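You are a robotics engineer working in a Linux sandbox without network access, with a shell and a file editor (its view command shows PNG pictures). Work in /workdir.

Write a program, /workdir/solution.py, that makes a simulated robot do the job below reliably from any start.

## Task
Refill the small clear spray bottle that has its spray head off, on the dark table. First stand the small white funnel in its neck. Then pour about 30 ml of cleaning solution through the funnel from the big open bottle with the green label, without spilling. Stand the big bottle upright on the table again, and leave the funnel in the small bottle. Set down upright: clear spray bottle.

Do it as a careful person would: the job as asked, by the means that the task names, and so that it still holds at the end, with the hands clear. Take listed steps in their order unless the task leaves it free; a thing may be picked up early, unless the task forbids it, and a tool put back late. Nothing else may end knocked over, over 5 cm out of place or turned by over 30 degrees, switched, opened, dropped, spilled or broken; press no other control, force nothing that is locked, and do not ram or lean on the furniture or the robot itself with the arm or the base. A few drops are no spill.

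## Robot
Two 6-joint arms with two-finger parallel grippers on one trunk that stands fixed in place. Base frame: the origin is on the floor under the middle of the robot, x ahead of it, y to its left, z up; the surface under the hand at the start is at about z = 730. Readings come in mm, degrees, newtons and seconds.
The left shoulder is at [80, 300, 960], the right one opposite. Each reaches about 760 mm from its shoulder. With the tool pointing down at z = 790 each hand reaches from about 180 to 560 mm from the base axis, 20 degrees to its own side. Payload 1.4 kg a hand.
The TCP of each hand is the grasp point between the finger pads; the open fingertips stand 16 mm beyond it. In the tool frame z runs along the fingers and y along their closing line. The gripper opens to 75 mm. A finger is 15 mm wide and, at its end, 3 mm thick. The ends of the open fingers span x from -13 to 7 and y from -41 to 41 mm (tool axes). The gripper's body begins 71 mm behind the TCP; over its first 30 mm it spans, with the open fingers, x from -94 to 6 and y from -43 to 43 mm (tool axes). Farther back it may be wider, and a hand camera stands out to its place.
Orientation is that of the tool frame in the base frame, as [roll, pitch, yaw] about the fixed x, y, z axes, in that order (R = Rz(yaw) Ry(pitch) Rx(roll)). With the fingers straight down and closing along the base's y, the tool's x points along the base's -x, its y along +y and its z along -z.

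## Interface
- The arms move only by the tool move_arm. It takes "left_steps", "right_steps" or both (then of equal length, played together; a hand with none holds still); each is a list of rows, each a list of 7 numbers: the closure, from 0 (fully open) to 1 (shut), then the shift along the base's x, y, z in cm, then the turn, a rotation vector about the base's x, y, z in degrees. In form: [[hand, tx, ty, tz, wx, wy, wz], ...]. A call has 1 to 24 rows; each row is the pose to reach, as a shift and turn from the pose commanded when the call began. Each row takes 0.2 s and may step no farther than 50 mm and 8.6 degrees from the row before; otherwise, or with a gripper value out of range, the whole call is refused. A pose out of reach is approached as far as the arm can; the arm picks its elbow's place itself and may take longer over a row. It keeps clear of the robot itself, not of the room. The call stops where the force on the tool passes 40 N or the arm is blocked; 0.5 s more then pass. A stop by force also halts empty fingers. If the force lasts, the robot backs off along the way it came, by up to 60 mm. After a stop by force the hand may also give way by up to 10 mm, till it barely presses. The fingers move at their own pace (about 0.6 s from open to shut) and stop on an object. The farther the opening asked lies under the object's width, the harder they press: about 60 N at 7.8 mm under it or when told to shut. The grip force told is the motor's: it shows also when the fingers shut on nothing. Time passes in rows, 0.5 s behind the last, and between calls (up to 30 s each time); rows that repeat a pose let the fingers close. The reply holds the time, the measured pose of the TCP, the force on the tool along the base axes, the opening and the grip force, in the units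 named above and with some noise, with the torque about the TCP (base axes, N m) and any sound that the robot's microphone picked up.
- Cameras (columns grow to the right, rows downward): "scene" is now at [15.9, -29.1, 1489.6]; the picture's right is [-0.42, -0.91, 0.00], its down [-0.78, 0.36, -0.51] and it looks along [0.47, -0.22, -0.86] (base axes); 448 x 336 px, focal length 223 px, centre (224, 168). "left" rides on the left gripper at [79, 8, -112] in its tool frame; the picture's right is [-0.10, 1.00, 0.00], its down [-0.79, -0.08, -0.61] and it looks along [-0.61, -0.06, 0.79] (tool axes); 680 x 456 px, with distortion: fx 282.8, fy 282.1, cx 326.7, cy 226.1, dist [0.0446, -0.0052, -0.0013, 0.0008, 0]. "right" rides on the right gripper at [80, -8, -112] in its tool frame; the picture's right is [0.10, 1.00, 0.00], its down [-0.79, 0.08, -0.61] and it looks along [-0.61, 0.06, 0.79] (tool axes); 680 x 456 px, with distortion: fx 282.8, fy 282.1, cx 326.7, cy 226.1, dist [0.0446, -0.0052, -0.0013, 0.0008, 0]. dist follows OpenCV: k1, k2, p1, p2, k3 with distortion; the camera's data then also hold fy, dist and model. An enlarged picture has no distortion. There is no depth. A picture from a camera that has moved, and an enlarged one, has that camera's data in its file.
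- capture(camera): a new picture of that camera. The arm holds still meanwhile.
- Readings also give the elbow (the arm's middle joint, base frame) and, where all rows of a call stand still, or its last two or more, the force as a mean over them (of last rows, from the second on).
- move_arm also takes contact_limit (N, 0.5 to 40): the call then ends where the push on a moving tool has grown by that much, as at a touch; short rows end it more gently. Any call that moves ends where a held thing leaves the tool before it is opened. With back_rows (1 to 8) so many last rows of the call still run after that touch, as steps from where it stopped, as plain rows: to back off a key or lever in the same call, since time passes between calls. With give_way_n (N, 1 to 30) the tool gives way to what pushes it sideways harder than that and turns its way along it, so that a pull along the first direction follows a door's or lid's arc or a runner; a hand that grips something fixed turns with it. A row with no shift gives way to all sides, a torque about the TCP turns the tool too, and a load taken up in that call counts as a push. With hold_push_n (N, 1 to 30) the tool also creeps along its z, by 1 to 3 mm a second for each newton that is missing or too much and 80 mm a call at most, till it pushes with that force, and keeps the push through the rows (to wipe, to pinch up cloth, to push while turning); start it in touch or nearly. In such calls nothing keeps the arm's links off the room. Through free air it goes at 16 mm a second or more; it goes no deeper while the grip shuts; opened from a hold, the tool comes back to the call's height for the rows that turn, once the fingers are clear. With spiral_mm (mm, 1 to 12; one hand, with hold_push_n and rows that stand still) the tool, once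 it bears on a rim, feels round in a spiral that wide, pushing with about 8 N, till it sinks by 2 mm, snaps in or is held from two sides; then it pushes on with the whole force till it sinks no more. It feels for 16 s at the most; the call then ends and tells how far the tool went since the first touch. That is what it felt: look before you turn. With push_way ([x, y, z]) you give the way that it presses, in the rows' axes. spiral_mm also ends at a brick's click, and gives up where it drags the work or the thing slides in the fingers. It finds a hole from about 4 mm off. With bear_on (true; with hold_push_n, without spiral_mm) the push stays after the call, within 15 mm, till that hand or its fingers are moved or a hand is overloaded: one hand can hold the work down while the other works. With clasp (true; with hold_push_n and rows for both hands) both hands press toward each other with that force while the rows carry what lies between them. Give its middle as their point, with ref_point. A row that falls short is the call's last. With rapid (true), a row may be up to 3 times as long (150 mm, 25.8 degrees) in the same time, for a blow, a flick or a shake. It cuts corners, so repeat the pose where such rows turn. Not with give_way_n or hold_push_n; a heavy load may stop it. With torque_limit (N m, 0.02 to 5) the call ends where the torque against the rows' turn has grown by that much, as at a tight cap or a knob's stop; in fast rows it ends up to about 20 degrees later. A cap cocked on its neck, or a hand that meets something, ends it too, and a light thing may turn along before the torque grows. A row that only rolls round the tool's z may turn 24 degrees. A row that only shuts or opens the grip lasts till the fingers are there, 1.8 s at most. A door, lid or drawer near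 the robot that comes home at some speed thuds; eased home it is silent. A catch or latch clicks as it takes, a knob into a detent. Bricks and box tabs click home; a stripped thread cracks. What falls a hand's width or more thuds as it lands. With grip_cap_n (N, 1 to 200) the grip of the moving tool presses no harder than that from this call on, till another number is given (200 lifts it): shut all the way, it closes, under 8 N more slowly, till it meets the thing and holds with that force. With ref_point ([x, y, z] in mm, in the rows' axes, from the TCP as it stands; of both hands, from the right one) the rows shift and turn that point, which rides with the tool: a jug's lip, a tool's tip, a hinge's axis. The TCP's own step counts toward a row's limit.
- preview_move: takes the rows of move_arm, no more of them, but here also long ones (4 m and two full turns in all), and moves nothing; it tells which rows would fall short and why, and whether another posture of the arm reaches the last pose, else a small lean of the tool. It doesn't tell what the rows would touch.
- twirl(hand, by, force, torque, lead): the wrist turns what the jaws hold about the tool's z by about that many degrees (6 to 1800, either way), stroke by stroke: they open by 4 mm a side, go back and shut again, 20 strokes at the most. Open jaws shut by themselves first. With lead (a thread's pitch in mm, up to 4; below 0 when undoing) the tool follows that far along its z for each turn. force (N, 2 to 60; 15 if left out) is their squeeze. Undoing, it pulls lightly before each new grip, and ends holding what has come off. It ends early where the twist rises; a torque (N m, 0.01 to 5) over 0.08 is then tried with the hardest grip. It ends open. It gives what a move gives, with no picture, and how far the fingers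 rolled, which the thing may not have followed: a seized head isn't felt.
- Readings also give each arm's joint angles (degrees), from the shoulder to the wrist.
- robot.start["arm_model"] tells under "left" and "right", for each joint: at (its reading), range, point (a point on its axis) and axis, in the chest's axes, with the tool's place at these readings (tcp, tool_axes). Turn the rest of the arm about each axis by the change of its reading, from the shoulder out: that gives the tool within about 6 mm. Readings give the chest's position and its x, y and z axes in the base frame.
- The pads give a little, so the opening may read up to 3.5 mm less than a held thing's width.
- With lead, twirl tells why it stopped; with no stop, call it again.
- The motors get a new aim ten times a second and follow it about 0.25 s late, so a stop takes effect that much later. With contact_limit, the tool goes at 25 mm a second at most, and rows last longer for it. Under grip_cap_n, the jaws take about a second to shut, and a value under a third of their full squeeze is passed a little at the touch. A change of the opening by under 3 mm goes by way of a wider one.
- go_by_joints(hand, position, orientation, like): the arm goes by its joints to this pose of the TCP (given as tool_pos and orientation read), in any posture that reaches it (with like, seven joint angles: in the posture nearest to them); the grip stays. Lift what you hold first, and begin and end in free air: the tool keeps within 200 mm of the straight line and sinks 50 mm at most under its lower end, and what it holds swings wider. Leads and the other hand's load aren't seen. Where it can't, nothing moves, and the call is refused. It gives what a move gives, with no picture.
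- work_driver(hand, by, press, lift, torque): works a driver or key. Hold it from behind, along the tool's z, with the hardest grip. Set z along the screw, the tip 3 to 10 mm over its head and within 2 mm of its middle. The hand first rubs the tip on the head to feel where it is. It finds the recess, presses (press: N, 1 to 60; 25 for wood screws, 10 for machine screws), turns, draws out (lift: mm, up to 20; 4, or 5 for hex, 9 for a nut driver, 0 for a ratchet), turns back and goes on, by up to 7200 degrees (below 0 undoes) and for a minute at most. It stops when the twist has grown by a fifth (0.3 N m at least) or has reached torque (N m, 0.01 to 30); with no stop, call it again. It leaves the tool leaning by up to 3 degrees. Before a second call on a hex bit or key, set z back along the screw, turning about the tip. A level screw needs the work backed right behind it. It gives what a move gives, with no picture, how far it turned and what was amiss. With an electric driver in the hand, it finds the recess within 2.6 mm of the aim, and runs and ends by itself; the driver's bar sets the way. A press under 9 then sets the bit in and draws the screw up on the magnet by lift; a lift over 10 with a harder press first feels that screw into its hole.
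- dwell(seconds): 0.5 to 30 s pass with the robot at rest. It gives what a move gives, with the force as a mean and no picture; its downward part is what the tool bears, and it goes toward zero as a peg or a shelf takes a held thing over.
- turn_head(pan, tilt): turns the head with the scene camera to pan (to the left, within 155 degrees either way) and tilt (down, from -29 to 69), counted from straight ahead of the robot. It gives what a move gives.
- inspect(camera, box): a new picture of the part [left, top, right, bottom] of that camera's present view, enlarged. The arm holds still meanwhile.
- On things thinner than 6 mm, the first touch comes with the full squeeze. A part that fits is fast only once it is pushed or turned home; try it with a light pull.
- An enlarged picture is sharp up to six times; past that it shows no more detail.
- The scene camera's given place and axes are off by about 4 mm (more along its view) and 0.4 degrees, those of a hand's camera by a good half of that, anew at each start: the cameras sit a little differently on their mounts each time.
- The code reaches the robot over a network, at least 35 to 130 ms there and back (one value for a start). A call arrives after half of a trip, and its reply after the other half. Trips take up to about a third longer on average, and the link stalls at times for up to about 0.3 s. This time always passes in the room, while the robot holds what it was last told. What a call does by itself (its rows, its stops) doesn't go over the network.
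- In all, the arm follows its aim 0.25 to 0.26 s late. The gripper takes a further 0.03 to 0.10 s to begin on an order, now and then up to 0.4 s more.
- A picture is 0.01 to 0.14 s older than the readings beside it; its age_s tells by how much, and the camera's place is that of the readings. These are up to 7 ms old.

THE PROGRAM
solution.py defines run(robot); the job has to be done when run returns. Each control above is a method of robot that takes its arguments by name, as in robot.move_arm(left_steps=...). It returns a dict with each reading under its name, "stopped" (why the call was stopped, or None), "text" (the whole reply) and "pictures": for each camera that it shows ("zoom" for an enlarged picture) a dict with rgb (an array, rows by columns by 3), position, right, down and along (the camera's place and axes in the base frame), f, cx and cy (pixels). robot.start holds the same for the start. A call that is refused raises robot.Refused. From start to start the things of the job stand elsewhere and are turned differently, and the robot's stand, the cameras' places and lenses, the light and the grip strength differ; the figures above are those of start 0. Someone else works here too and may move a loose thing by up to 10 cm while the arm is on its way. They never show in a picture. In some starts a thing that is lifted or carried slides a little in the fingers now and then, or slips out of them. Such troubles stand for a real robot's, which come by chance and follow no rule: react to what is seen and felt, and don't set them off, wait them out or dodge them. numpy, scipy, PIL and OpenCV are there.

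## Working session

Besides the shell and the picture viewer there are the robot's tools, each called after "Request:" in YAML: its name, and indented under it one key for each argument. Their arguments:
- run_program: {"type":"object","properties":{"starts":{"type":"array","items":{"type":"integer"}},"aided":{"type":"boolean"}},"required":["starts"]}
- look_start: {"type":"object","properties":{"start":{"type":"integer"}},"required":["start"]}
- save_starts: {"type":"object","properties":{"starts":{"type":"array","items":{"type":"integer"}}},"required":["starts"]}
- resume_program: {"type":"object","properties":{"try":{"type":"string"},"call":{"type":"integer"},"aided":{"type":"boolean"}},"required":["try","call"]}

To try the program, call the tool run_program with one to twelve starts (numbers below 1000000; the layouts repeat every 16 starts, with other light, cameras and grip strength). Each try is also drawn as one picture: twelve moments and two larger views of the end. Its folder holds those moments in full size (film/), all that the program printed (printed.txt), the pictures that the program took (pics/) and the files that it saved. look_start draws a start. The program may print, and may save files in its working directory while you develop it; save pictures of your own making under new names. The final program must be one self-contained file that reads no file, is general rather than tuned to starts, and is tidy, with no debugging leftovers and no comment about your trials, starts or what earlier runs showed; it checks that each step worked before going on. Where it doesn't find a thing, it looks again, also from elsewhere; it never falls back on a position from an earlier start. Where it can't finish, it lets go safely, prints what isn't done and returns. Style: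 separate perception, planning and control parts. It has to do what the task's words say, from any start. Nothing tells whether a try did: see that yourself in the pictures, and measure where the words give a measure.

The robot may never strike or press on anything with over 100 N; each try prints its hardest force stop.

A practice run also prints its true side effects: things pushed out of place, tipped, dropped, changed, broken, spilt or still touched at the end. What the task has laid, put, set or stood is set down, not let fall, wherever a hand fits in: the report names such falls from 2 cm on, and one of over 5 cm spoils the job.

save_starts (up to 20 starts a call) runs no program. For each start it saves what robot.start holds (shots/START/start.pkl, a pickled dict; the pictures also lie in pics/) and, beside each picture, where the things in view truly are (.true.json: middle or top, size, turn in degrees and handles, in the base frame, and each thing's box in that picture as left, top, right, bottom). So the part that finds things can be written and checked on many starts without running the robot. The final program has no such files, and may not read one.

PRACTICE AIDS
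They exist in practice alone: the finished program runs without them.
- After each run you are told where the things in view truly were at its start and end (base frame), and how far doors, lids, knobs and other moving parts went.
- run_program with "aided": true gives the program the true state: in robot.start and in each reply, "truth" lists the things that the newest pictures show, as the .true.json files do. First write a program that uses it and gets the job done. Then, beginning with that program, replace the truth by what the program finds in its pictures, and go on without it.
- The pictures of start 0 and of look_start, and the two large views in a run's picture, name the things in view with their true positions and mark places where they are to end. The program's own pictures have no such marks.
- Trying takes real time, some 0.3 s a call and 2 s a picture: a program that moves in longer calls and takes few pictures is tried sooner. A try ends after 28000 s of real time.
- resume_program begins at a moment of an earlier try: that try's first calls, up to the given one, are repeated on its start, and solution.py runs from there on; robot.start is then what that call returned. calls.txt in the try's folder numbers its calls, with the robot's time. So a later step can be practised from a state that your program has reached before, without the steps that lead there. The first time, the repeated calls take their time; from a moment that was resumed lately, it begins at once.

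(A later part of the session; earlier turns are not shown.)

```bash
cd /workdir && ls && wc -l src/*.py && cat dev/build.sh
```

```text
__pycache__
dev
pics
runs
shots
solution.py
src
start0
  109 src/a_head.py
  337 src/b_fit.py
  176 src/c_survey.py
  234 src/d_kin.py
  356 src/e_plan.py
  301 src/f_ctl.py
  441 src/g_job.py
 1954 total
#!/bin/bash
# build.sh [extra files...] : dev build.  build.sh final : the clean program
cd /workdir
if [ "$1" = final ]; then cat src/[a-y]_*.py > solution.py; else cat src/[a-y]_*.py "$@" dev/tail.py > solution.py; fi
python3 -m py_compile solution.py && wc -l solution.py
```

```bash
cd /workdir && cat src/a_head.py src/b_fit.py
```

```text
"""Stand the funnel in the open spray bottle and pour 30 ml of solution through it.

Units are millimetres and degrees; places are in the robot's base frame.
The file has four parts: perception, planning, control and the job itself.
"""
from contextlib import suppress
from dataclasses import dataclass, replace
from itertools import chain

import cv2
import numpy as np
from scipy import ndimage
from scipy.spatial import cKDTree
from scipy.spatial.transform import Rotation

TABLE_Z = 730.0
UP = np.array([0.0, 0.0, 1.0])


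def unit(v):
    v = np.asarray(v, float)
    return v / np.maximum(np.linalg.norm(v, axis=-1, keepdims=True), 1e-9)


def turn(vector):
    """Rotation matrix of a rotation vector."""
    return Rotation.from_rotvec(np.asarray(vector, float), degrees=True).as_matrix()


def turn_vector(matrix):
    return Rotation.from_matrix(matrix).as_rotvec(degrees=True)


def turn_between(a, b):
    """Rotation vector of the shortest turn that takes direction a to direction b."""
    return unit(np.cross(a, b)) * angle_between(a, b)


def angle_between(a, b):
    return float(np.degrees(np.arctan2(np.linalg.norm(np.cross(a, b)), np.dot(a, b))))


def heading(yaw):
    return np.array([np.cos(np.radians(yaw)), np.sin(np.radians(yaw)), 0.0])


def yaw_of(v):
    return float(np.degrees(np.arctan2(v[1], v[0])))


def across(axis):
    """Two unit vectors square to an axis and to each other."""
    first = unit(np.cross(axis, np.eye(3)[np.argmin(np.abs(axis))]))
    return first, np.cross(axis, first)


@dataclass
class Pose:
    """A rigid frame: its origin and its axes (columns)."""
    p: np.ndarray
    R: np.ndarray

    def out(self, local):
        return np.asarray(local, float) @ self.R.T + self.p

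    def into(self, point):
        return (np.asarray(point, float) - self.p) @ self.R

    def shifted(self, shift):
        return Pose(self.p + shift, self.R)

    def turned(self, vector, about):
        R = turn(vector)
        return Pose(about + R @ (self.p - about), R @ self.R)

    def near(self, other, distance, angle):
        return np.linalg.norm(self.p - other.p) < distance and np.linalg.norm(turn_vector(self.R @ other.R.T)) < angle

    def toward(self, other, part):
        return Pose(self.p + part * (other.p - self.p), turn(part * turn_vector(other.R @ self.R.T)) @ self.R)


@dataclass
class Place:
    """Where a round thing is: the middle of its foot and the way of its axis."""
    foot: np.ndarray
    axis: np.ndarray

    def at(self, height):
        return self.foot + height * self.axis

    @property
    def upright(self):
        return self.axis[2] > 0.9

    def out_of(self, frame):
        return Place(frame.out(self.foot), frame.R @ self.axis)

    def into(self, frame):
        return Place(frame.into(self.foot), self.axis @ frame.R)


def standing(xy):
    return Place(np.array([xy[0], xy[1], TABLE_Z]), UP)


def tool_axes(yaw, pitch):
    """Axes of a tool that heads along yaw and points down by pitch, its fingers level."""
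    return turn([0, 0, yaw]) @ turn([0, pitch - 90, 0]) @ np.diag([-1.0, 1.0, -1.0])


# ======================================================================================
# Perception
# ======================================================================================

class View:
    """An enlarged (and so undistorted) picture with its camera."""

    def __init__(self, picture):
        self.rgb = np.asarray(picture["rgb"], np.float32)
        self.size = self.rgb.shape[1::-1]
        axes = np.array([picture["right"], picture["down"], picture["along"]], float).T
        self.frame = Pose(np.array(picture["position"], float), Rotation.from_matrix(axes).as_matrix())
        self.f = float(picture["f"])
        self.centre = np.array([picture["cx"], picture["cy"]], float) - 0.5
        self.hidden = np.zeros(self.rgb.shape[:2], np.uint8)
        self._tones = {}

    def project(self, points):
        local = self.frame.into(points)
        return self.centre + self.f * local[..., :2] / np.maximum(local[..., 2:], 1.0)

    def ray(self, pixels):
        flat = (np.asarray(pixels, float) - self.centre) / self.f
        return unit(np.concatenate([flat, np.ones_like(flat[..., :1])], -1) @ self.frame.R.T)

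    def on_level(self, pixels, z):
        ray = self.ray(pixels)
        return self.frame.p + ray * ((z - self.frame.p[2]) / np.minimum(ray[..., 2:], -1e-3))

    def scale(self, point):
        """Pixels to the millimetre at a point."""
        return self.f / max(self.frame.into(point)[2], 1.0)

    def hide(self, points, margin=0.0):
        """Marks the hull of some points as covered by something else."""
        local = self.frame.into(points)
        points = points[local[:, 2] > 15]
        if len(points) > 2:
            hull = cv2.convexHull(np.clip(self.project(points), -2e4, 2e4).astype(np.int32))
            cv2.fillConvexPoly(self.hidden, hull, 1)
            width = int(2 * margin * self.scale(points.mean(0)))
            if width > 0:
                cv2.polylines(self.hidden, [hull], True, 1, width)

    def hide_balls(self, centres, radii):
        for centre, radius in zip(centres, radii):
            way = centre - self.frame.p
            if self.frame.into(centre)[2] > radius + 15:
                self.hide(circle(centre, unit(way), radius, 16))

    def sees(self, pixels, border=2):
        inside = np.all((pixels >= border) & (pixels <= np.array(self.size) - 1 - border), -1)
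        return inside & (sample(self.hidden, pixels, cv2.INTER_NEAREST) == 0)

    def tones(self, blur):
        """Log brightness and the green-to-red tint, in which the table is lowest."""
        if blur not in self._tones:
            logs = np.log(cv2.GaussianBlur(self.rgb, (0, 0), blur) + 12)
            self._tones[blur] = np.dstack([logs @ np.float32([0.25, 0.65, 0.1]), logs[..., 1] - logs[..., 0]])
        return self._tones[blur]


def joined(tiles, overview):
    """One view from rows of views that lie edge to edge, each brought to the overview's exposure."""
    def exposed(tile):
        low, high = np.round(overview.project(tile.frame.p + tile.ray([(0, 0), tile.size]) * 1000)).astype(int).clip(0)
        return tile.rgb * np.median(overview.rgb[low[1]:high[1], low[0]:high[0]] + 1, (0, 1)) / np.median(tile.rgb + 1, (0, 1))

    view = tiles[0][0]
    view.rgb = np.vstack([np.hstack([exposed(tile) for tile in row]) for row in tiles]).astype(np.float32)
    view.size, view.hidden = view.rgb.shape[1::-1], np.zeros(view.rgb.shape[:2], np.uint8)
    return view


def sample(image, pixels, method=cv2.INTER_LINEAR):
    """Values of an image at an array of pixel places."""
    flat = np.asarray(pixels, np.float32).reshape(-1, 2)
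    padded = np.pad(flat, ((0, 1024 - len(flat) % 1024), (0, 0))).reshape(-1, 1024, 2)
    values = cv2.remap(image, padded, None, method, borderMode=cv2.BORDER_REPLICATE)
    return values.reshape(-1, *image.shape[2:])[:len(flat)].reshape(np.shape(pixels)[:-1] + image.shape[2:])


def circle(centre, axis, radius, count):
    first, second = across(axis)
    angles = np.linspace(0, 2 * np.pi, count, endpoint=False)[:, None]
    return centre + radius * (np.cos(angles) * first + np.sin(angles) * second)


def bottle_profile(radius, heel, shoulder, neck_radius, neck_foot):
    """(radius, height) along a bottle's body: round heel, straight wall, round shoulder."""
    angles = np.radians(np.linspace(0, 90, 9))
    foot = np.c_[radius - heel + heel * np.sin(angles), heel - heel * np.cos(angles)][::2]
    top = np.c_[neck_radius + (radius - neck_radius) * np.cos(angles), shoulder + (neck_foot - shoulder) * np.sin(angles)]
    return np.vstack([foot, top])


class Shape:
    """A round thing as convex parts from its foot up; seen from above, a part hides those below it.

    A part is a profile of (radius, height) and the rings that show on it.
    A ring with a radius below zero is lighter outside than inside.
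    """

    def __init__(self, name, *parts):
        self.name = name
        self.parts = [(np.array(profile, float), rings) for profile, rings in parts]
        self.profile = np.vstack([profile for profile, _ in self.parts])
        self.radius, self.height = self.profile.max(0)

    def surface(self, place, profile=None, count=12):
        profile = self.profile if profile is None else np.asarray(profile, float)
        spokes = circle(0, place.axis, 1, count)
        return (place.foot + profile[:, None, :1] * spokes + profile[:, None, 1:] * place.axis).reshape(-1, 3)

    def loop(self, view, place, profile):
        """The closed border of a convex piece in a view, as points and as pixels."""
        points = self.surface(place, profile, 72)
        pixels = view.project(points)
        hull = cv2.convexHull(pixels.astype(np.float32), returnPoints=False)[:, 0]
        return points[np.r_[hull, hull[0]]], pixels[np.r_[hull, hull[0]]]

    def outline(self, view, place, count=160):
        """Points of the edges that the thing shows in a view, with their outward normals there."""
        borders = [self.loop(view, place, profile) for profile, _ in self.parts]
        loops = [(index, None, *border) for index, border in enumerate(borders)]
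        loops += [(index, ring, *self.loop(view, place, [ring])) for index, (_, rings) in enumerate(self.parts) for ring in rings]
        step = sum(np.linalg.norm(np.diff(loop[3], axis=0), axis=1).sum() for loop in loops) / count
        margin = 0.5 * view.scale(place.foot)
        all_points, all_normals = [], []
        for index, ring, points, pixels in loops:
            sides = np.diff(pixels, axis=0)
            run = np.r_[0, np.cumsum(np.linalg.norm(sides, axis=1))]
            marks = np.arange(0, run[-1], max(step, 1e-3))
            side = np.searchsorted(run, marks, "right") - 1
            part = ((marks - run[side]) / np.maximum(run[side + 1] - run[side], 1e-9))[:, None]
            spots = points[side] * (1 - part) + points[side + 1] * part
            normals = unit(sides[side][:, ::-1] * [1, -1]) * (np.sign(ring[0]) if ring else 1)
            keep = np.abs(depth_inside(borders[index][1], view.project(spots))) > (margin if ring else -1)
            for _, border in borders[index + 1:]:
                keep &= depth_inside(border, view.project(spots)) < -margin
            all_points.append(spots[keep])
            all_normals.append(normals[keep])
        return np.vstack(all_points), np.vstack(all_normals)

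    def hide(self, view, place, margin=1.0):
        for profile, _ in self.parts:
            view.hide(self.surface(place, profile, 24), margin)


def hide_nearer(view, things, place):
    """Marks as covered those of some (shape, place) that are nearer to the camera than a place."""
    for shape, other in things:
        if np.linalg.norm(other.foot - view.frame.p) < np.linalg.norm(place.foot - view.frame.p):
            shape.hide(view, other, 2.0)


def depth_inside(border, points):
    """How far flat points lie inside a closed convex border (below zero outside)."""
    normals = unit(np.diff(border, axis=0)[:, ::-1] * [1, -1])
    return np.min(np.sum(border[:-1] * normals, 1) - points @ normals.T, axis=-1)


SEAT = 68.0  # height of the funnel's tip in the spray bottle
SMALL_BODY = (bottle_profile(19.15, 5, 68, 8.7, 80), [(18.2, 1.2), (-14.9, 1.0)])
CONE = np.array([(5.8, 24), (25.7, 53.2), (26.15, 60)])

FUNNEL = Shape("funnel", ([(5.2, 0), (5.8, 24)], []), (CONE, [(26.3, 60)]))
SMALL = Shape("spray bottle", SMALL_BODY, ([(9.9, 80.7), (9.1, 91.5), (8.7, 94)], []))
READY = Shape("spray bottle with the funnel", SMALL_BODY, (CONE + [0, SEAT], [(26.3, 60 + SEAT)]))
READY_BOTTLE, READY_FUNNEL = Shape("bottle's body", READY.parts[0]), Shape("funnel's cone", READY.parts[1])
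FILLED_BOTTLE = Shape("filled bottle's body", (SMALL_BODY[0], []))  # liquid hides the rings of the foot
BIG = Shape("solution bottle", (bottle_profile(32, 5.7, 118.2, 10.5, 139.5), []), ([(11.9, 140.5), (11, 153), (10.35, 155.5)], []))
CAPPED = Shape("capped bottle", (bottle_profile(16, 3, 69, 8.5, 78), [(15, 1.5)]), ([(10.5, 80), (10.5, 93), (5.5, 113)], []))


class Fingertips:
    """The outer edges of both fingers as the hand's own camera sees them, to be fitted like a shape."""

    name, height = "fingertips", 0.0
    EDGE = [(1.7, 16.0), (2.7, 14.6), (3.5, 11.8), (5.0, 3.2), (7.4, -10.0)]

    def __init__(self, tool, opening):
        edge = np.array(self.EDGE)
        marks = np.interp(np.arange(30), [0, 4, 8, 18, 29], np.arange(5))
        y, z = (np.interp(marks, np.arange(5), column) for column in edge.T)
        self.points = np.vstack([tool.out(np.c_[np.full(30, 5.0), side * (opening / 2 + y), z]) for side in (-1, 1)])
        self.place = Place(self.points.mean(0), UP)

    def outline(self, view, place, count=None):
        points = self.points + place.foot - self.place.foot
        edges = view.project(points).reshape(2, -1, 2)
        normals = unit(np.gradient(edges, axis=1)[..., ::-1] * [1, -1])
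        inward = np.sign(np.sum(normals[:, -1] * (edges[::-1, -1] - edges[:, -1]), 1))
        return points, (normals * inward[:, None, None]).reshape(-1, 2)


def edge_strength(tones, slope, blur):
    """How much a change of tones, per pixel outward, looks like a thing's border: 0 to 1.

    The things are lighter than the table and darker than the walls.
    """
    bright, tint = -slope[..., 0] * blur, -slope[..., 1] * blur
    step = np.maximum(bright, -bright * np.clip(2 * tones[..., 0] - 8.9, 0.5, 1.2)) + 1.5 * np.clip(tint, -0.005, 0.03)
    step = np.maximum(step, 0)
    return step ** 2 / (step ** 2 + 0.045 ** 2), step


EDGE_WAYS = np.array([heading(yaw)[:2] for yaw in range(0, 360, 20)], np.float32)
UNSEEN = 0.3


def edge_maps(view, shrink, spread):
    """For each way that a border may face, how much each pixel of a shrunk view looks like one."""
    tones = cv2.resize(view.tones(0.8 / shrink), None, fx=shrink, fy=shrink, interpolation=cv2.INTER_AREA)
    slopes = np.stack(np.gradient(tones, axis=(1, 0)), -1)
    free = cv2.resize(view.hidden, tones.shape[1::-1], interpolation=cv2.INTER_NEAREST) == 0
    maps = [cv2.dilate(edge_strength(tones, slopes @ way, 1.0)[0], np.ones((spread, spread))) for way in EDGE_WAYS]
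    return np.where(free, maps, np.float32(UNSEEN))


def search(view, shape, guess, reach, distances=(1.0,)):
    """Slides a thing's outline over a view, up to reach from a guess. Returns a place for each distance, the best first."""
    middle = guess.at(shape.height / 2)
    shrink = min(1.0, 1.1 / view.scale(middle))
    span = int(reach * view.scale(middle) * shrink) + 1
    maps = np.pad(edge_maps(view, shrink, 2), ((0, 0), (2 * span,) * 2, (2 * span,) * 2), constant_values=UNSEEN)
    found = []
    for distance in distances:
        place = Place(guess.foot + (distance - 1) * (middle - view.frame.p), guess.axis)
        points, normals = shape.outline(view, place, 110)
        pixels = np.round((view.project(points) + 0.5) * shrink).astype(int) + span
        total = np.zeros((2 * span + 1, 2 * span + 1), np.float32)
        for (u, v), way in zip(pixels, np.argmax(normals @ EDGE_WAYS.T, 1)):
            window = maps[way, max(v, 0):v + 2 * span + 1, max(u, 0):u + 2 * span + 1]
            total += window if window.shape == total.shape and min(u, v) >= 0 else UNSEEN
        v, u = np.unravel_index(np.argmax(total), total.shape)
        shift = np.array([u - span, v - span, 0]) / shrink / view.scale(place.at(shape.height / 2))
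        found.append((total[v, u] / len(points), Place(place.foot + view.frame.R @ shift, guess.axis)))
    return [place for _, place in sorted(found, key=lambda pair: -pair[0])]


@dataclass
class Sighting:
    """A fitted place, the share of the outline in sight and the share of that found as edges."""
    place: Place
    seen: float
    match: float

    @property
    def good(self):
        return self.seen > 0.25 and self.match > 0.5

    @property
    def weight(self):
        """The match, marked down where much is hidden."""
        return self.match * min(self.seen + 0.3, 1)


def locate(view, shape, guess, reach, lean=4.0):
    """Finds a thing that lies within reach of a guess and leans from it by about so much at most."""
    count = int(reach / np.linalg.norm(guess.at(shape.height / 2) - view.frame.p) / 0.035)
    first, *others = search(view, shape, guess, reach, 1 + 0.03 * np.arange(-count, count + 1))
    sightings = []
    for start, loose in ((first, 2.0), (first, 5.0), (guess, 4.0), *((other, 4.0) for other in others)):
        if len(sightings) < 3 or max(sighting.match for sighting in sightings) < 0.75:
            sightings.append(fit(view, shape, start, guess, max(reach / 2, 5), lean, loose))
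    return judged(view, shape, max(sightings, key=lambda sighting: sighting.match))


def fit_apart(view, ready):
    """Sightings of the spray bottle and of the funnel, which may lean in its neck, from their common place."""
    hidden, view.hidden = view.hidden, view.hidden.copy()
    funnel = fit(view, READY_FUNNEL, ready, ready, 3, 5, loose=3.0)
    READY_FUNNEL.hide(view, funnel.place)
    bottle = fit(view, READY_BOTTLE, ready, ready, 3, 2, loose=1.5)
    if bottle.match < 0.75:
        bottle = fit(view, FILLED_BOTTLE, ready, ready, 3, 2, loose=1.5)
    view.hidden = hidden
    return bottle, funnel


def judged(view, shape, sighting):
    """A sighting whose match allows for a funnel that leans in the neck."""
    if shape is not READY:
        return sighting
    return replace(sighting, match=max(sighting.match, np.mean([part.match for part in fit_apart(view, sighting.place)])))


def fit(view, shape, start, prior, shift_sd, tilt_sd, loose=2.5):
    """Moves a thing's outline from start onto the edges of a view, held weakly to a prior place."""
    place = start
    stiffness = 1 / np.r_[np.broadcast_to(shift_sd, 3), np.radians([tilt_sd] * 3)] ** 2
    scale = view.scale(start.at(shape.height / 2))
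    seen = match = 0.0
    for width in np.r_[np.geomspace(max(loose * scale, 1.5), 1.0, 9), 0.8, 0.8]:
        points, normals = shape.outline(view, place)
        pixels = view.project(points)
        keep = view.sees(pixels)
        seen = keep.mean()
        if keep.sum() < 15:
            return Sighting(place, seen, 0.0)
        points, normals, pixels = points[keep], normals[keep], pixels[keep]
        offsets, strength = edges_along(view, pixels, normals, width)
        likely = strength * np.exp(-0.5 * (offsets / width) ** 2)
        chosen = np.argmax(likely, 1)[:, None]
        miss = np.take_along_axis(offsets, chosen, 1)[:, 0]
        weight = np.take_along_axis(likely, chosen, 1)[:, 0]
        match = float(np.mean(np.max(np.minimum(2 * strength, 1) * (np.abs(offsets) < max(1.0, 0.35 * scale)), 1)))
        local = view.frame.into(points)
        pull = np.c_[normals, -np.sum(normals * local[:, :2], 1) / local[:, 2]] * (view.f / local[:, 2:])
        pull = pull @ view.frame.R.T
        middle = place.at(shape.height / 2)
        jacobian = np.c_[pull, np.cross(points - middle, pull)]
        weight = weight / (1.5 * width) ** 2
        back = np.r_[prior.at(shape.height / 2) - middle, np.cross(place.axis, prior.axis)]
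        step = np.linalg.solve((jacobian.T * weight) @ jacobian + np.diag(stiffness),
                               jacobian.T @ (weight * miss) + stiffness * back)
        axis = turn(np.degrees(step[3:])) @ place.axis
        place = Place(middle + step[:3] - axis * shape.height / 2, axis)
    return Sighting(place, float(seen), match)


def edges_along(view, pixels, normals, width):
    """Edges on lines through pixels along normals: their offsets and strengths (0 between edges)."""
    blur = 0.8 if width < 3 else 1.6
    steps = np.arange(-np.ceil(2.5 * width) - 2, np.ceil(2.5 * width) + 3)
    sideways = normals[:, ::-1] * [1, -1]
    lines = pixels[:, None] + steps[:, None] * normals[:, None]
    tones = sum(sample(view.tones(blur), lines + side * sideways[:, None]) for side in (-1.5, 0, 1.5)) / 3
    strength, step = edge_strength(tones, np.gradient(tones, axis=1), blur + 0.4)
    step = step * np.exp(tones[..., 0])
    before, here, after = step[:, :-2], step[:, 1:-1], step[:, 2:]
    peak = (here >= before) & (here > after) & view.sees(lines[:, 1:-1], 0)
    offsets = steps[1:-1] + np.clip(0.5 * (before - after) / np.minimum(before - 2 * here + after, -1e-9), -0.5, 0.5)
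    return offsets, strength[:, 1:-1] * peak
```

```bash
cd /workdir && cat src/c_survey.py src/d_kin.py
```

```text
PLACE_SD = np.array([5.0, 5.0, 2.0])  # how far a thing may seem off its spot for each degree of doubt


def closed_hull(points):
    hull = cv2.approxPolyDP(cv2.convexHull(np.asarray(points, np.float32)), 6.0, True)
    hull = cv2.convexHull(hull)[:, 0].astype(float)
    return np.vstack([hull, hull[:1]])


def table_outline(overview):
    """The closed border (x, y) of the dark table top as far as it shows."""
    bright = overview.tones(1.0)[..., 0]
    free = overview.hidden == 0
    dark_level, light_level = np.percentile(bright[free], [12, 92])
    dark = ndimage.binary_opening((bright < 0.62 * dark_level + 0.38 * light_level) & free, iterations=3)
    labels, _ = ndimage.label(dark)
    rows, columns = np.nonzero(labels == 1 + np.argmax(np.bincount(labels[dark], minlength=2)[1:]))
    return closed_hull(overview.on_level(np.c_[columns, rows], TABLE_Z)[:, :2])


def scan_table(view, maps, shape, places, count):
    """The best few places for a thing within 20 mm of some places on the table."""
    steps = np.arange(-20, 20, 2.5)
    shifts = np.stack(np.meshgrid(steps, steps, [0.0]), -1).reshape(-1, 3)
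    found = []
    for place in places:
        points, normals = shape.outline(view, place, 80)
        pixels = np.round(view.project(points + shifts[:, None])).astype(int)
        u, v = np.clip(pixels, 0, np.array(view.size) - 1).transpose(2, 0, 1)
        ways = np.argmax(normals @ EDGE_WAYS.T, 1)
        crosswise = sum(maps[(ways + aside) % len(EDGE_WAYS), v, u] for aside in (-5, 5))  # high in any busy pattern
        scores = np.mean(maps[ways, v, u] - 0.25 * crosswise, 1)
        found.append((scores.max(), Place(place.foot + shifts[np.argmax(scores)], place.axis)))
    best = []
    for _, place in sorted(found, key=lambda pair: -pair[0]):
        rivals = [other for other in best if np.linalg.norm(place.at(shape.height / 2) - other.at(shape.height / 2)) < 45]
        if len(rivals) < 2 and all(np.linalg.norm(place.foot - other.foot) > 15 for other in rivals):
            best.append(place)
        if len(best) == count:
            break
    return best


def spots_near(view, marked, spots, height, reach, least):
    """Those of some spots near which, at a height over the table, more than a few marked pixels lie."""
    rows, columns = np.nonzero((marked & (view.hidden == 0))[::4, ::4])
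    points = view.on_level(4 * np.c_[columns, rows], TABLE_Z + height)[:, :2]
    return [spot for spot in spots if np.sum(np.linalg.norm(points - spot, axis=1) < reach) > least]


def lying(xy, yaw):
    """The place of a funnel that lies on its side, its middle over xy and its mouth toward yaw."""
    axis = turn([0, 0, yaw]) @ turn([0, 69.5, 0]) @ UP
    return Place(np.array([xy[0], xy[1], TABLE_Z + 15.5]) - 30 * axis, axis)


def lying_funnel(view, maps, spots, doubt):
    """The best sighting of a funnel on its side near some spots."""
    bright = view.tones(1.5)[..., 0]
    spots = spots_near(view, bright > np.percentile(bright[view.hidden == 0], 15) + 0.7, spots, 20, 50, 8)
    places = scan_table(view, maps, FUNNEL, [lying(spot, yaw) for spot in spots for yaw in range(0, 360, 20)], 30)
    return max((fit(view, FUNNEL, place, place, doubt * PLACE_SD, 8, 3.0) for place in places),
               key=lambda sighting: sighting.weight, default=None)


def with_one_funnel(view, trials):
    """Drops the trials that go against the better guess: the funnel stands in the spray bottle, or it doesn't."""
    cones = [fit_apart(view, sighting.place)[1] for shape, sighting in trials if shape is READY and sighting.match > 0.45]
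    on_table = max((sighting.match for shape, sighting in trials if shape is FUNNEL), default=0)
    seated = any(cone.good and cone.match > max(on_table, 0.6) for cone in cones)
    return [trial for trial in trials if trial[0] not in ((FUNNEL, SMALL) if seated else (READY,))]


def things_on_table(view, spots, shapes, doubt):
    """(shape, place) of what is near some spots. The best matches are taken first and hide what is behind them."""
    maps = edge_maps(view, 1.0, 3)
    spots = spots_near(view, maps.max(0) > 0.75, spots, 40, 55, 3)
    trials = with_one_funnel(view, [
        (shape, fit(view, shape, place, place, doubt * PLACE_SD, doubt, 2.0)) for shape in shapes
        for place in scan_table(view, maps, shape, map(standing, spots), 6 if shape is CAPPED else 3)])
    if max((sighting.match for shape, sighting in trials if shape is FUNNEL), default=1) < 0.8:
        on_side = lying_funnel(view, maps, spots, doubt)
        trials += [(FUNNEL, on_side)] if on_side else []
    things, robot_hides = [], view.hidden
    for shape, first in sorted(trials, key=lambda trial: -trial[1].weight):
        foot, view.hidden = first.place.foot, robot_hides.copy()
        taken = any(np.linalg.norm(place.foot - foot) < 22 or other is shape is not CAPPED for other, place in things)
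        if taken or first.match < 0.45:
            continue
        hide_nearer(view, things, first.place)
        sighting = judged(view, shape, fit(view, shape, first.place, first.place, doubt * PLACE_SD, doubt, 1.0))
        if sighting.seen > 0.3 and sighting.match > max(0.6, 1.1 - sighting.seen):
            things.append((shape, sighting.place))
    for shape, place in things:
        shape.hide(view, place, 2.0)
    return [(shape, standing(place.foot) if place.upright else lying(place.at(30), yaw_of(place.axis))) for shape, place in things]


def litter(view, table):
    """Spots (x, y) where something light or coloured lies on the table."""
    tones = view.tones(1.5)[::3, ::3]
    plain = ndimage.median_filter(tones[::4, ::4], (13, 13, 1))
    odd = tones - cv2.resize(plain, tones.shape[1::-1])
    rows, columns = np.nonzero(((odd[..., 0] > 0.7) | (np.abs(odd[..., 1]) > 0.3)) & (view.hidden[::3, ::3] == 0))
    spots = view.on_level(3 * np.c_[columns, rows], TABLE_Z + 12)[:, :2]
    cells, counts = np.unique(np.round(spots[depth_inside(table, spots) > 12] / 14), axis=0, return_counts=True)
    return 14 * cells[counts > 3]


@dataclass
class Scene:
    """The table's border, what is on it as (shape, place), and spots of low litter."""
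    table: np.ndarray
    things: list
    litter: np.ndarray

    def place_of(self, shape):
        return next((place for other, place in self.things if other is shape), None)

    def without(self, *shapes):
        return Scene(self.table, [thing for thing in self.things if thing[0] not in shapes], self.litter)

    def including(self, shape, place):
        return Scene(self.table, self.without(shape).things + [(shape, place)], self.litter)

    def missing(self):
        needed = (FUNNEL, SMALL, BIG) if self.place_of(READY) is None else (BIG,)
        return {shape for shape in needed if self.place_of(shape) is None}

    def completed(self, other):
        """With the missing things that another scene has, in the stead of what they were taken for."""
        things, litter = self.things, self.litter
        for shape, place in other.things:
            wanted = shape in self.missing() or (shape is READY and self.missing() - {BIG})
            apart = [np.linalg.norm(known.at(30) - place.at(30)) > kind.radius + 15 for kind, known in things]
            if wanted and all(clear or kind is not BIG for clear, (kind, _) in zip(apart, things)):
                things = [thing for clear, thing in zip(apart, things) if clear] + [(shape, place)]
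                litter = litter[np.linalg.norm(litter - place.at(30)[:2], axis=1) > 60]
        return Scene(self.table, things, litter)


def read_scene(view, table, shapes, doubt=1.0):
    """What a large view shows on the table; doubt is by how many degrees the camera's pose may be off."""
    spots = np.stack(np.meshgrid(np.arange(130, 950, 40.0), np.arange(-900, 901, 40.0)), -1).reshape(-1, 2)
    things = things_on_table(view, spots[depth_inside(table, spots) > -60], (*shapes, CAPPED), doubt)
    return Scene(table, things, litter(view, table))


class Gauge:
    """Reads the level in the spray bottle: the far edge of what has turned yellow since a first view."""

    HEIGHTS = np.arange(-6, 72, 0.25)
    RADIUS = 16.3
    FAINTEST = 0.028  # least change of the green-to-blue tint that counts as liquid

    def __init__(self, view, place):
        away = unit(np.cross(np.cross(place.axis, place.foot - view.frame.p), place.axis))
        spokes = turn(np.arange(-39, 40, 3)[:, None] * place.axis) @ away
        self.points = place.foot + self.RADIUS * spokes + self.HEIGHTS[:, None, None] * place.axis
        self.first = self.yellow(view)

    def yellow(self, view):
        logs = np.log(sample(cv2.GaussianBlur(view.rgb, (0, 0), 1), view.project(self.points)) + 8)
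        return logs[..., 1] - logs[..., 2]

    def level(self, view):
        """The level in mm, or 0 where no new liquid shows."""
        change = np.median(self.yellow(view) - self.first, axis=1)
        gain = np.cumsum(change - self.FAINTEST)
        if gain.max() < 8 * self.FAINTEST:
            return 0.0
        top = np.argmax(gain)
        half = max(0.5 * np.median(change[max(top - 60, 0):top + 1]), self.FAINTEST)
        return float(self.HEIGHTS[np.argmax(np.cumsum(change - half))])


# ======================================================================================
# Planning
# ======================================================================================

JOINTS = [0, 1, 3, 4, 5, 6]
FULL_OPENING = 75.0
LITTER_HEIGHT = 28.0
ROOMY = 28.0  # clearance beyond which more is no better
LEAST_SLACK = 7.0  # an arm that is stretched farther swings and overshoots
BEAM = (np.array([-75.0, -415.0, 820.0]), np.array([157.0, 415.0, 892.0]))
MAST = np.array([[-35.0, 0.0, z, 45.0] for z in range(900, 1500, 60)])

# A finger from its tip to its root: z, lowest x and thickness in the tool frame.
FINGER = np.array([[16, -7, 3], [4, -14, 5], [-10, -28, 8], [-24, -44, 13], [-40, -66, 19], [-54, -97, 24], [-70, -97, 24]], float)
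FINGER_EDGE = 6.0


def hand_balls(opening):
    """Balls (x, y, z, radius) that cover the hand in the tool frame, the fingers first."""
    balls = []
    for z, low, thickness in (FINGER[1:] + FINGER[:-1]) / 2:
        radius = max(thickness / 2, 4) + 1.5
        for x in np.linspace(low + radius, FINGER_EDGE - radius, int((FINGER_EDGE - low) / radius / 1.8) + 1):
            balls += [(x, side * (opening + thickness) / 2, z, radius) for side in (-1, 1)]
    balls += [(x, y, -82, 16) for x in (-83, -58, -33, -8) for y in (-30, 0, 30)]
    balls += [(-44, 0, -112, 31), (-44, 0, -140, 31), (-44, 0, -165, 36), (86, 0, -120, 26)]
    balls += [(x, 0, -120, 12) for x in (0, 20, 40, 60)]
    return np.array(balls, float)


def finger_hulls(opening):
    """Convex pieces of the fingers and of the gripper's front, in the tool frame."""
    hulls = [np.array([[x, y, z] for x in (-97, 6) for y in (-62, 62) for z in (-66, -92)], float)]
    for side in (-1, 1):
        for pair in zip(FINGER, FINGER[1:]):
            hulls.append(np.array([[x, side * (opening / 2 + y), z]
                                   for z, low, thickness in pair for x in (low, FINGER_EDGE) for y in (0, thickness)]))
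    return hulls


def thing_balls(shape, place):
    """Balls that cover a round thing."""
    balls = []
    for part, _ in shape.parts:
        low, high = part[0, 1], part[-1, 1]
        for height in np.linspace(low + 4, high - 4, int((high - low) / 18) + 2):
            radius = np.interp(height, part[:, 1], part[:, 0])
            ring = shape.surface(place, [(radius - 5, height)], 8) if radius > 11 else [place.at(height)]
            balls += [(*point, 6 if radius > 11 else radius) for point in ring]
    return np.array(balls)


class Arm:
    """Kinematics of one arm; every method takes many postures at once."""

    def __init__(self, start, side):
        self.side, model = side, start["arm_model"][side]
        chest = Pose(np.array(start["chest position"], float), np.array(start["chest axes"], float).T)
        self.zero = np.array(model["at"], float)[JOINTS]
        self.limits = np.array(model["range"], float)[JOINTS]
        self.pivots = chest.out(model["point"])[JOINTS]
        self.axes = unit(np.array(model["axis"], float)[JOINTS] @ chest.R.T)
        self.tool = Pose(chest.out(model["tcp"]), Rotation.from_matrix(chest.R @ np.array(model["tool_axes"]).T).as_matrix())
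        self.base = self.pivots[0]

    def chain(self, joints):
        """The tool's origins and axes, and each joint's pivot and axis."""
        joints = np.atleast_2d(joints)
        R, shift = np.tile(np.eye(3), (len(joints), 1, 1)), np.zeros((len(joints), 3))
        pivots, axes = [], []
        for pivot, axis, angle in zip(self.pivots, self.axes, (joints - self.zero).T):
            pivots.append(R @ pivot + shift)
            axes.append(R @ axis)
            R = R @ turn(angle[:, None] * axis)
            shift = pivots[-1] - R @ pivot
        return R @ self.tool.p + shift, R @ self.tool.R, np.stack(pivots, 1), np.stack(axes, 1)

    def poses(self, joints):
        return [Pose(p, R) for p, R in zip(*self.chain(joints)[:2])]

    def solve(self, poses, seed=None):
        """Joint angles for poses, and whether each pose is reached."""
        want_p, want_R = np.array([pose.p for pose in poses]), np.array([pose.R for pose in poses])
        joints = np.tile([0.0, 20.0, 100.0, 20.0, 90.0, 0.0] if seed is None else seed, (len(poses), 1))
        if seed is None:
            way = want_p + want_R @ [-44, 0, -165] - self.base
            joints[:, 0] = np.degrees(np.arctan2(way[:, 1], way[:, 0])) * self.axes[0, 2]
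        miss = np.full(len(poses), np.inf)
        for _ in range(30):
            busy = miss > 0.01
            if not busy.any():
                break
            p, R, pivots, axes = self.chain(joints[busy])
            error = np.c_[want_p[busy] - p, 200 * np.radians(turn_vector(want_R[busy] @ R.transpose(0, 2, 1)))]
            miss[busy] = np.linalg.norm(error, axis=1)
            slopes = np.concatenate([np.cross(axes, p[:, None] - pivots), 200 * axes], 2)
            step = np.degrees(np.linalg.solve(slopes @ slopes.transpose(0, 2, 1) + 25 * np.eye(6), slopes @ error[..., None])[..., 0])
            step /= np.maximum(np.abs(step).max(1, keepdims=True) / 25, 1)
            joints[busy] = np.clip(joints[busy] + step, *self.limits.T)
        return joints, miss < 0.5

    def slack(self, joints):
        """How much farther the wrist could go before the elbow is straight."""
        shoulder, elbow, wrist = self.chain(joints)[2][:, 1:4].transpose(1, 0, 2)
        return np.linalg.norm([elbow - shoulder, wrist - elbow], axis=-1).sum(0) - np.linalg.norm(wrist - shoulder, axis=-1)

    def leeway(self, joints):
        """The room, in mm of the hand's way, before a joint's limit, a straight wrist or a straight elbow."""
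        limits = self.limits + [[0, 0], [0, 0], [22, 0], [0, 0], [15, -15], [0, 0]]
        return np.minimum(2.5 * np.minimum(joints - limits[:, 0], limits[:, 1] - joints).min(-1), self.slack(joints) - LEAST_SLACK)

    def within_reach(self, pose, seed):
        """A pose, drawn a little toward the shoulder if it would stretch the arm too far."""
        poses = [pose.shifted(distance * unit(self.pivots[1] - pose.p)) for distance in range(30)]
        joints, reached = self.solve(poses, seed)
        return poses[np.argmax(reached & (self.slack(joints) > LEAST_SLACK))]

    def balls(self, joints, tool_balls):
        """Centres and radii of balls that cover the hand, what it holds and the arm's links."""
        p, R, pivots, axes = self.chain(joints)
        wrist = p + R @ [-44, 0, -165]
        outward = unit(np.cross(axes[:, 3], pivots[:, 3] - wrist))
        outward *= np.sign(np.sum(outward * (pivots[:, 4] - wrist), 1))[:, None]
        links = [wrist + 35 * outward, wrist + 65 * outward]
        links += [pivots[:, 3] + part * (pivots[:, 2] - pivots[:, 3]) for part in np.linspace(0, 1, 6)]
        links += [pivots[:, 2] + part * (pivots[:, 1] - pivots[:, 2]) for part in (0.2, 0.4, 0.6)]
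        centres = np.concatenate([p[:, None] + tool_balls[:, :3] @ R.transpose(0, 2, 1), np.stack(links, 1)], 1)
        return centres, np.r_[tool_balls[:, 3], 38, 38, 40, 38, 38, 38, 42, 48, 42, 36, 36]

    def body(self, joints, tool_balls):
        """The balls (x, y, z, radius) of all the postures together, without the small ones."""
        centres, radii = self.balls(joints, tool_balls[(tool_balls[:, 3] > 10) | (tool_balls[:, 2] > 0)])
        return np.c_[centres.reshape(-1, 3), np.tile(radii, len(centres))]

    def gap_to_upper_arm(self, joints, points):
        pivots = self.chain(joints)[2]
        shoulder, bone = pivots[:, None, 1], pivots[:, None, 2] - pivots[:, None, 1]
        part = np.clip(np.sum((points - shoulder) * bone, -1) / np.sum(bone ** 2, -1), 0, 1)
        return np.minimum(np.linalg.norm(points - shoulder - part[..., None] * bone, axis=-1) - 40,
                          np.linalg.norm(points - self.base, axis=-1) - 65)


def room_border(table, robot_balls):
    """Where walls can't be: over the table, a little round it, and where the robot already is."""
    ring = circle(0, UP, 1, 12)[:, :2]
    beam = [(x, y) for x in (BEAM[0][0], BEAM[1][0]) for y in (BEAM[0][1], BEAM[1][1])]
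    robot = robot_balls[:, None, :2] + (robot_balls[:, None, 3:] + 40) * ring
    return closed_hull(np.vstack([(table[:, None] + 70 * ring).reshape(-1, 2), beam, robot.reshape(-1, 2)]))


def gap_to_cylinder(side, over):
    return np.hypot(np.maximum(side, 0), np.maximum(over, 0)) + np.minimum(np.maximum(side, over), 0)


def gap_to_things(things, points):
    gap = np.full(points.shape[:-1], 999.0)
    for shape, place in things:
        side = np.linalg.norm(points[..., :2] - place.at(shape.height / 2)[:2], axis=-1) - (0 if place.upright else 13)
        for radius, height in (profile.max(0) for profile, _ in shape.parts):
            gap = np.minimum(gap, gap_to_cylinder(side - radius, points[..., 2] - place.foot[2] - height))
    return gap


def gap_to_balls(balls, points):
    squares = np.sum(points ** 2, -1)[..., None] - 2 * points @ balls[:, :3].T + np.sum(balls[:, :3] ** 2, 1)
    return (np.sqrt(np.maximum(squares, 0)) - balls[:, 3]).min(-1)


@dataclass
class Space:
    """One arm, the balls that ride on its tool, and all that it has to keep clear of.

    The held thing may meet the table and the thing named as target.
    Shunned poses are those in which something has gone wrong; courses with less than the least gap don't count.
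    """
    arm: Arm
    scene: Scene
    room: np.ndarray
    other_arm: np.ndarray
    hand: np.ndarray
    held: np.ndarray = None
    target: Shape = None
    shunned: tuple = ()
    least_gap: float = 6.0

    def gap_to_surroundings(self, scene, points):
        gap = np.linalg.norm(np.maximum(np.maximum(BEAM[0] - points, points - BEAM[1]), 0), axis=-1)
        gap = np.minimum(gap, np.minimum(depth_inside(self.room, points[..., :2]), gap_to_things(scene.things, points)))
        gap = np.minimum(gap, gap_to_balls(np.vstack([MAST, self.other_arm + [0, 0, 0, 16]]), points))
        low = points[..., 2] < TABLE_Z + 110
        if low.any() and len(scene.litter):
            side = cKDTree(scene.litter).query(points[low][:, :2])[0] - 8
            gap[low] = np.minimum(gap[low], gap_to_cylinder(side, points[low][:, 2] - TABLE_Z - LITTER_HEIGHT))
        return gap

    def gap(self, joints):
        """The least clearance in each posture."""
        held = np.zeros((0, 4)) if self.held is None else self.held
        centres, radii = self.arm.balls(joints, np.vstack([held, self.hand]))
        load, links = centres[:, :len(held)], centres[:, len(held):]
        gaps = np.c_[self.gap_to_surroundings(self.scene.without(self.target), load),
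                     np.minimum(self.gap_to_surroundings(self.scene, links), links[..., 2] - TABLE_Z)]
        riders = len(held) + len(self.hand)
        gaps[:, :riders] = np.minimum(gaps[:, :riders], self.arm.gap_to_upper_arm(joints, centres[:, :riders]))
        return (gaps - radii).min(1)

    def rate(self, courses):
        """For each course of poses its least clearance, or less where a joint is near its end; and the postures."""
        if not courses:
            return [], []
        joints, reached = self.arm.solve([pose for course in courses for pose in course])
        room = np.where(reached, self.arm.leeway(joints), 0).reshape(len(courses), -1).min(1)
        room, joints = np.where(room > 0, room, -np.inf), joints.reshape(len(courses), -1, 6)
        for index in np.flatnonzero(room > 0):
            room[index] = min(room[index], self.gap(joints[index]).min())
            if any(pose.near(other, 60, 20) for other in self.shunned for pose in courses[index]):
                room[index] = min(room[index], np.clip(room[index], 15, ROOMY) - 8)
        return room, joints


def straight(arm, poses, seed=None, step=15.0):
    """Joint angles along straight lines through poses, or None where the arm can't follow them."""
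    dense = [poses[0]]
    for first, second in zip(poses, poses[1:]):
        length = max(np.linalg.norm(second.p - first.p), 3 * np.linalg.norm(turn_vector(second.R @ first.R.T)))
        dense += [first.toward(second, part) for part in np.linspace(0, 1, int(length / step) + 2)[1:]]
    joints, reached = arm.solve(dense, seed)
    return joints if reached.all() and np.abs(np.diff(joints, axis=0)).max() < 25 else None


def joint_line(first, second):
    return np.linspace(first, second, int(np.abs(second - first).max() / 2.5) + 2)
```

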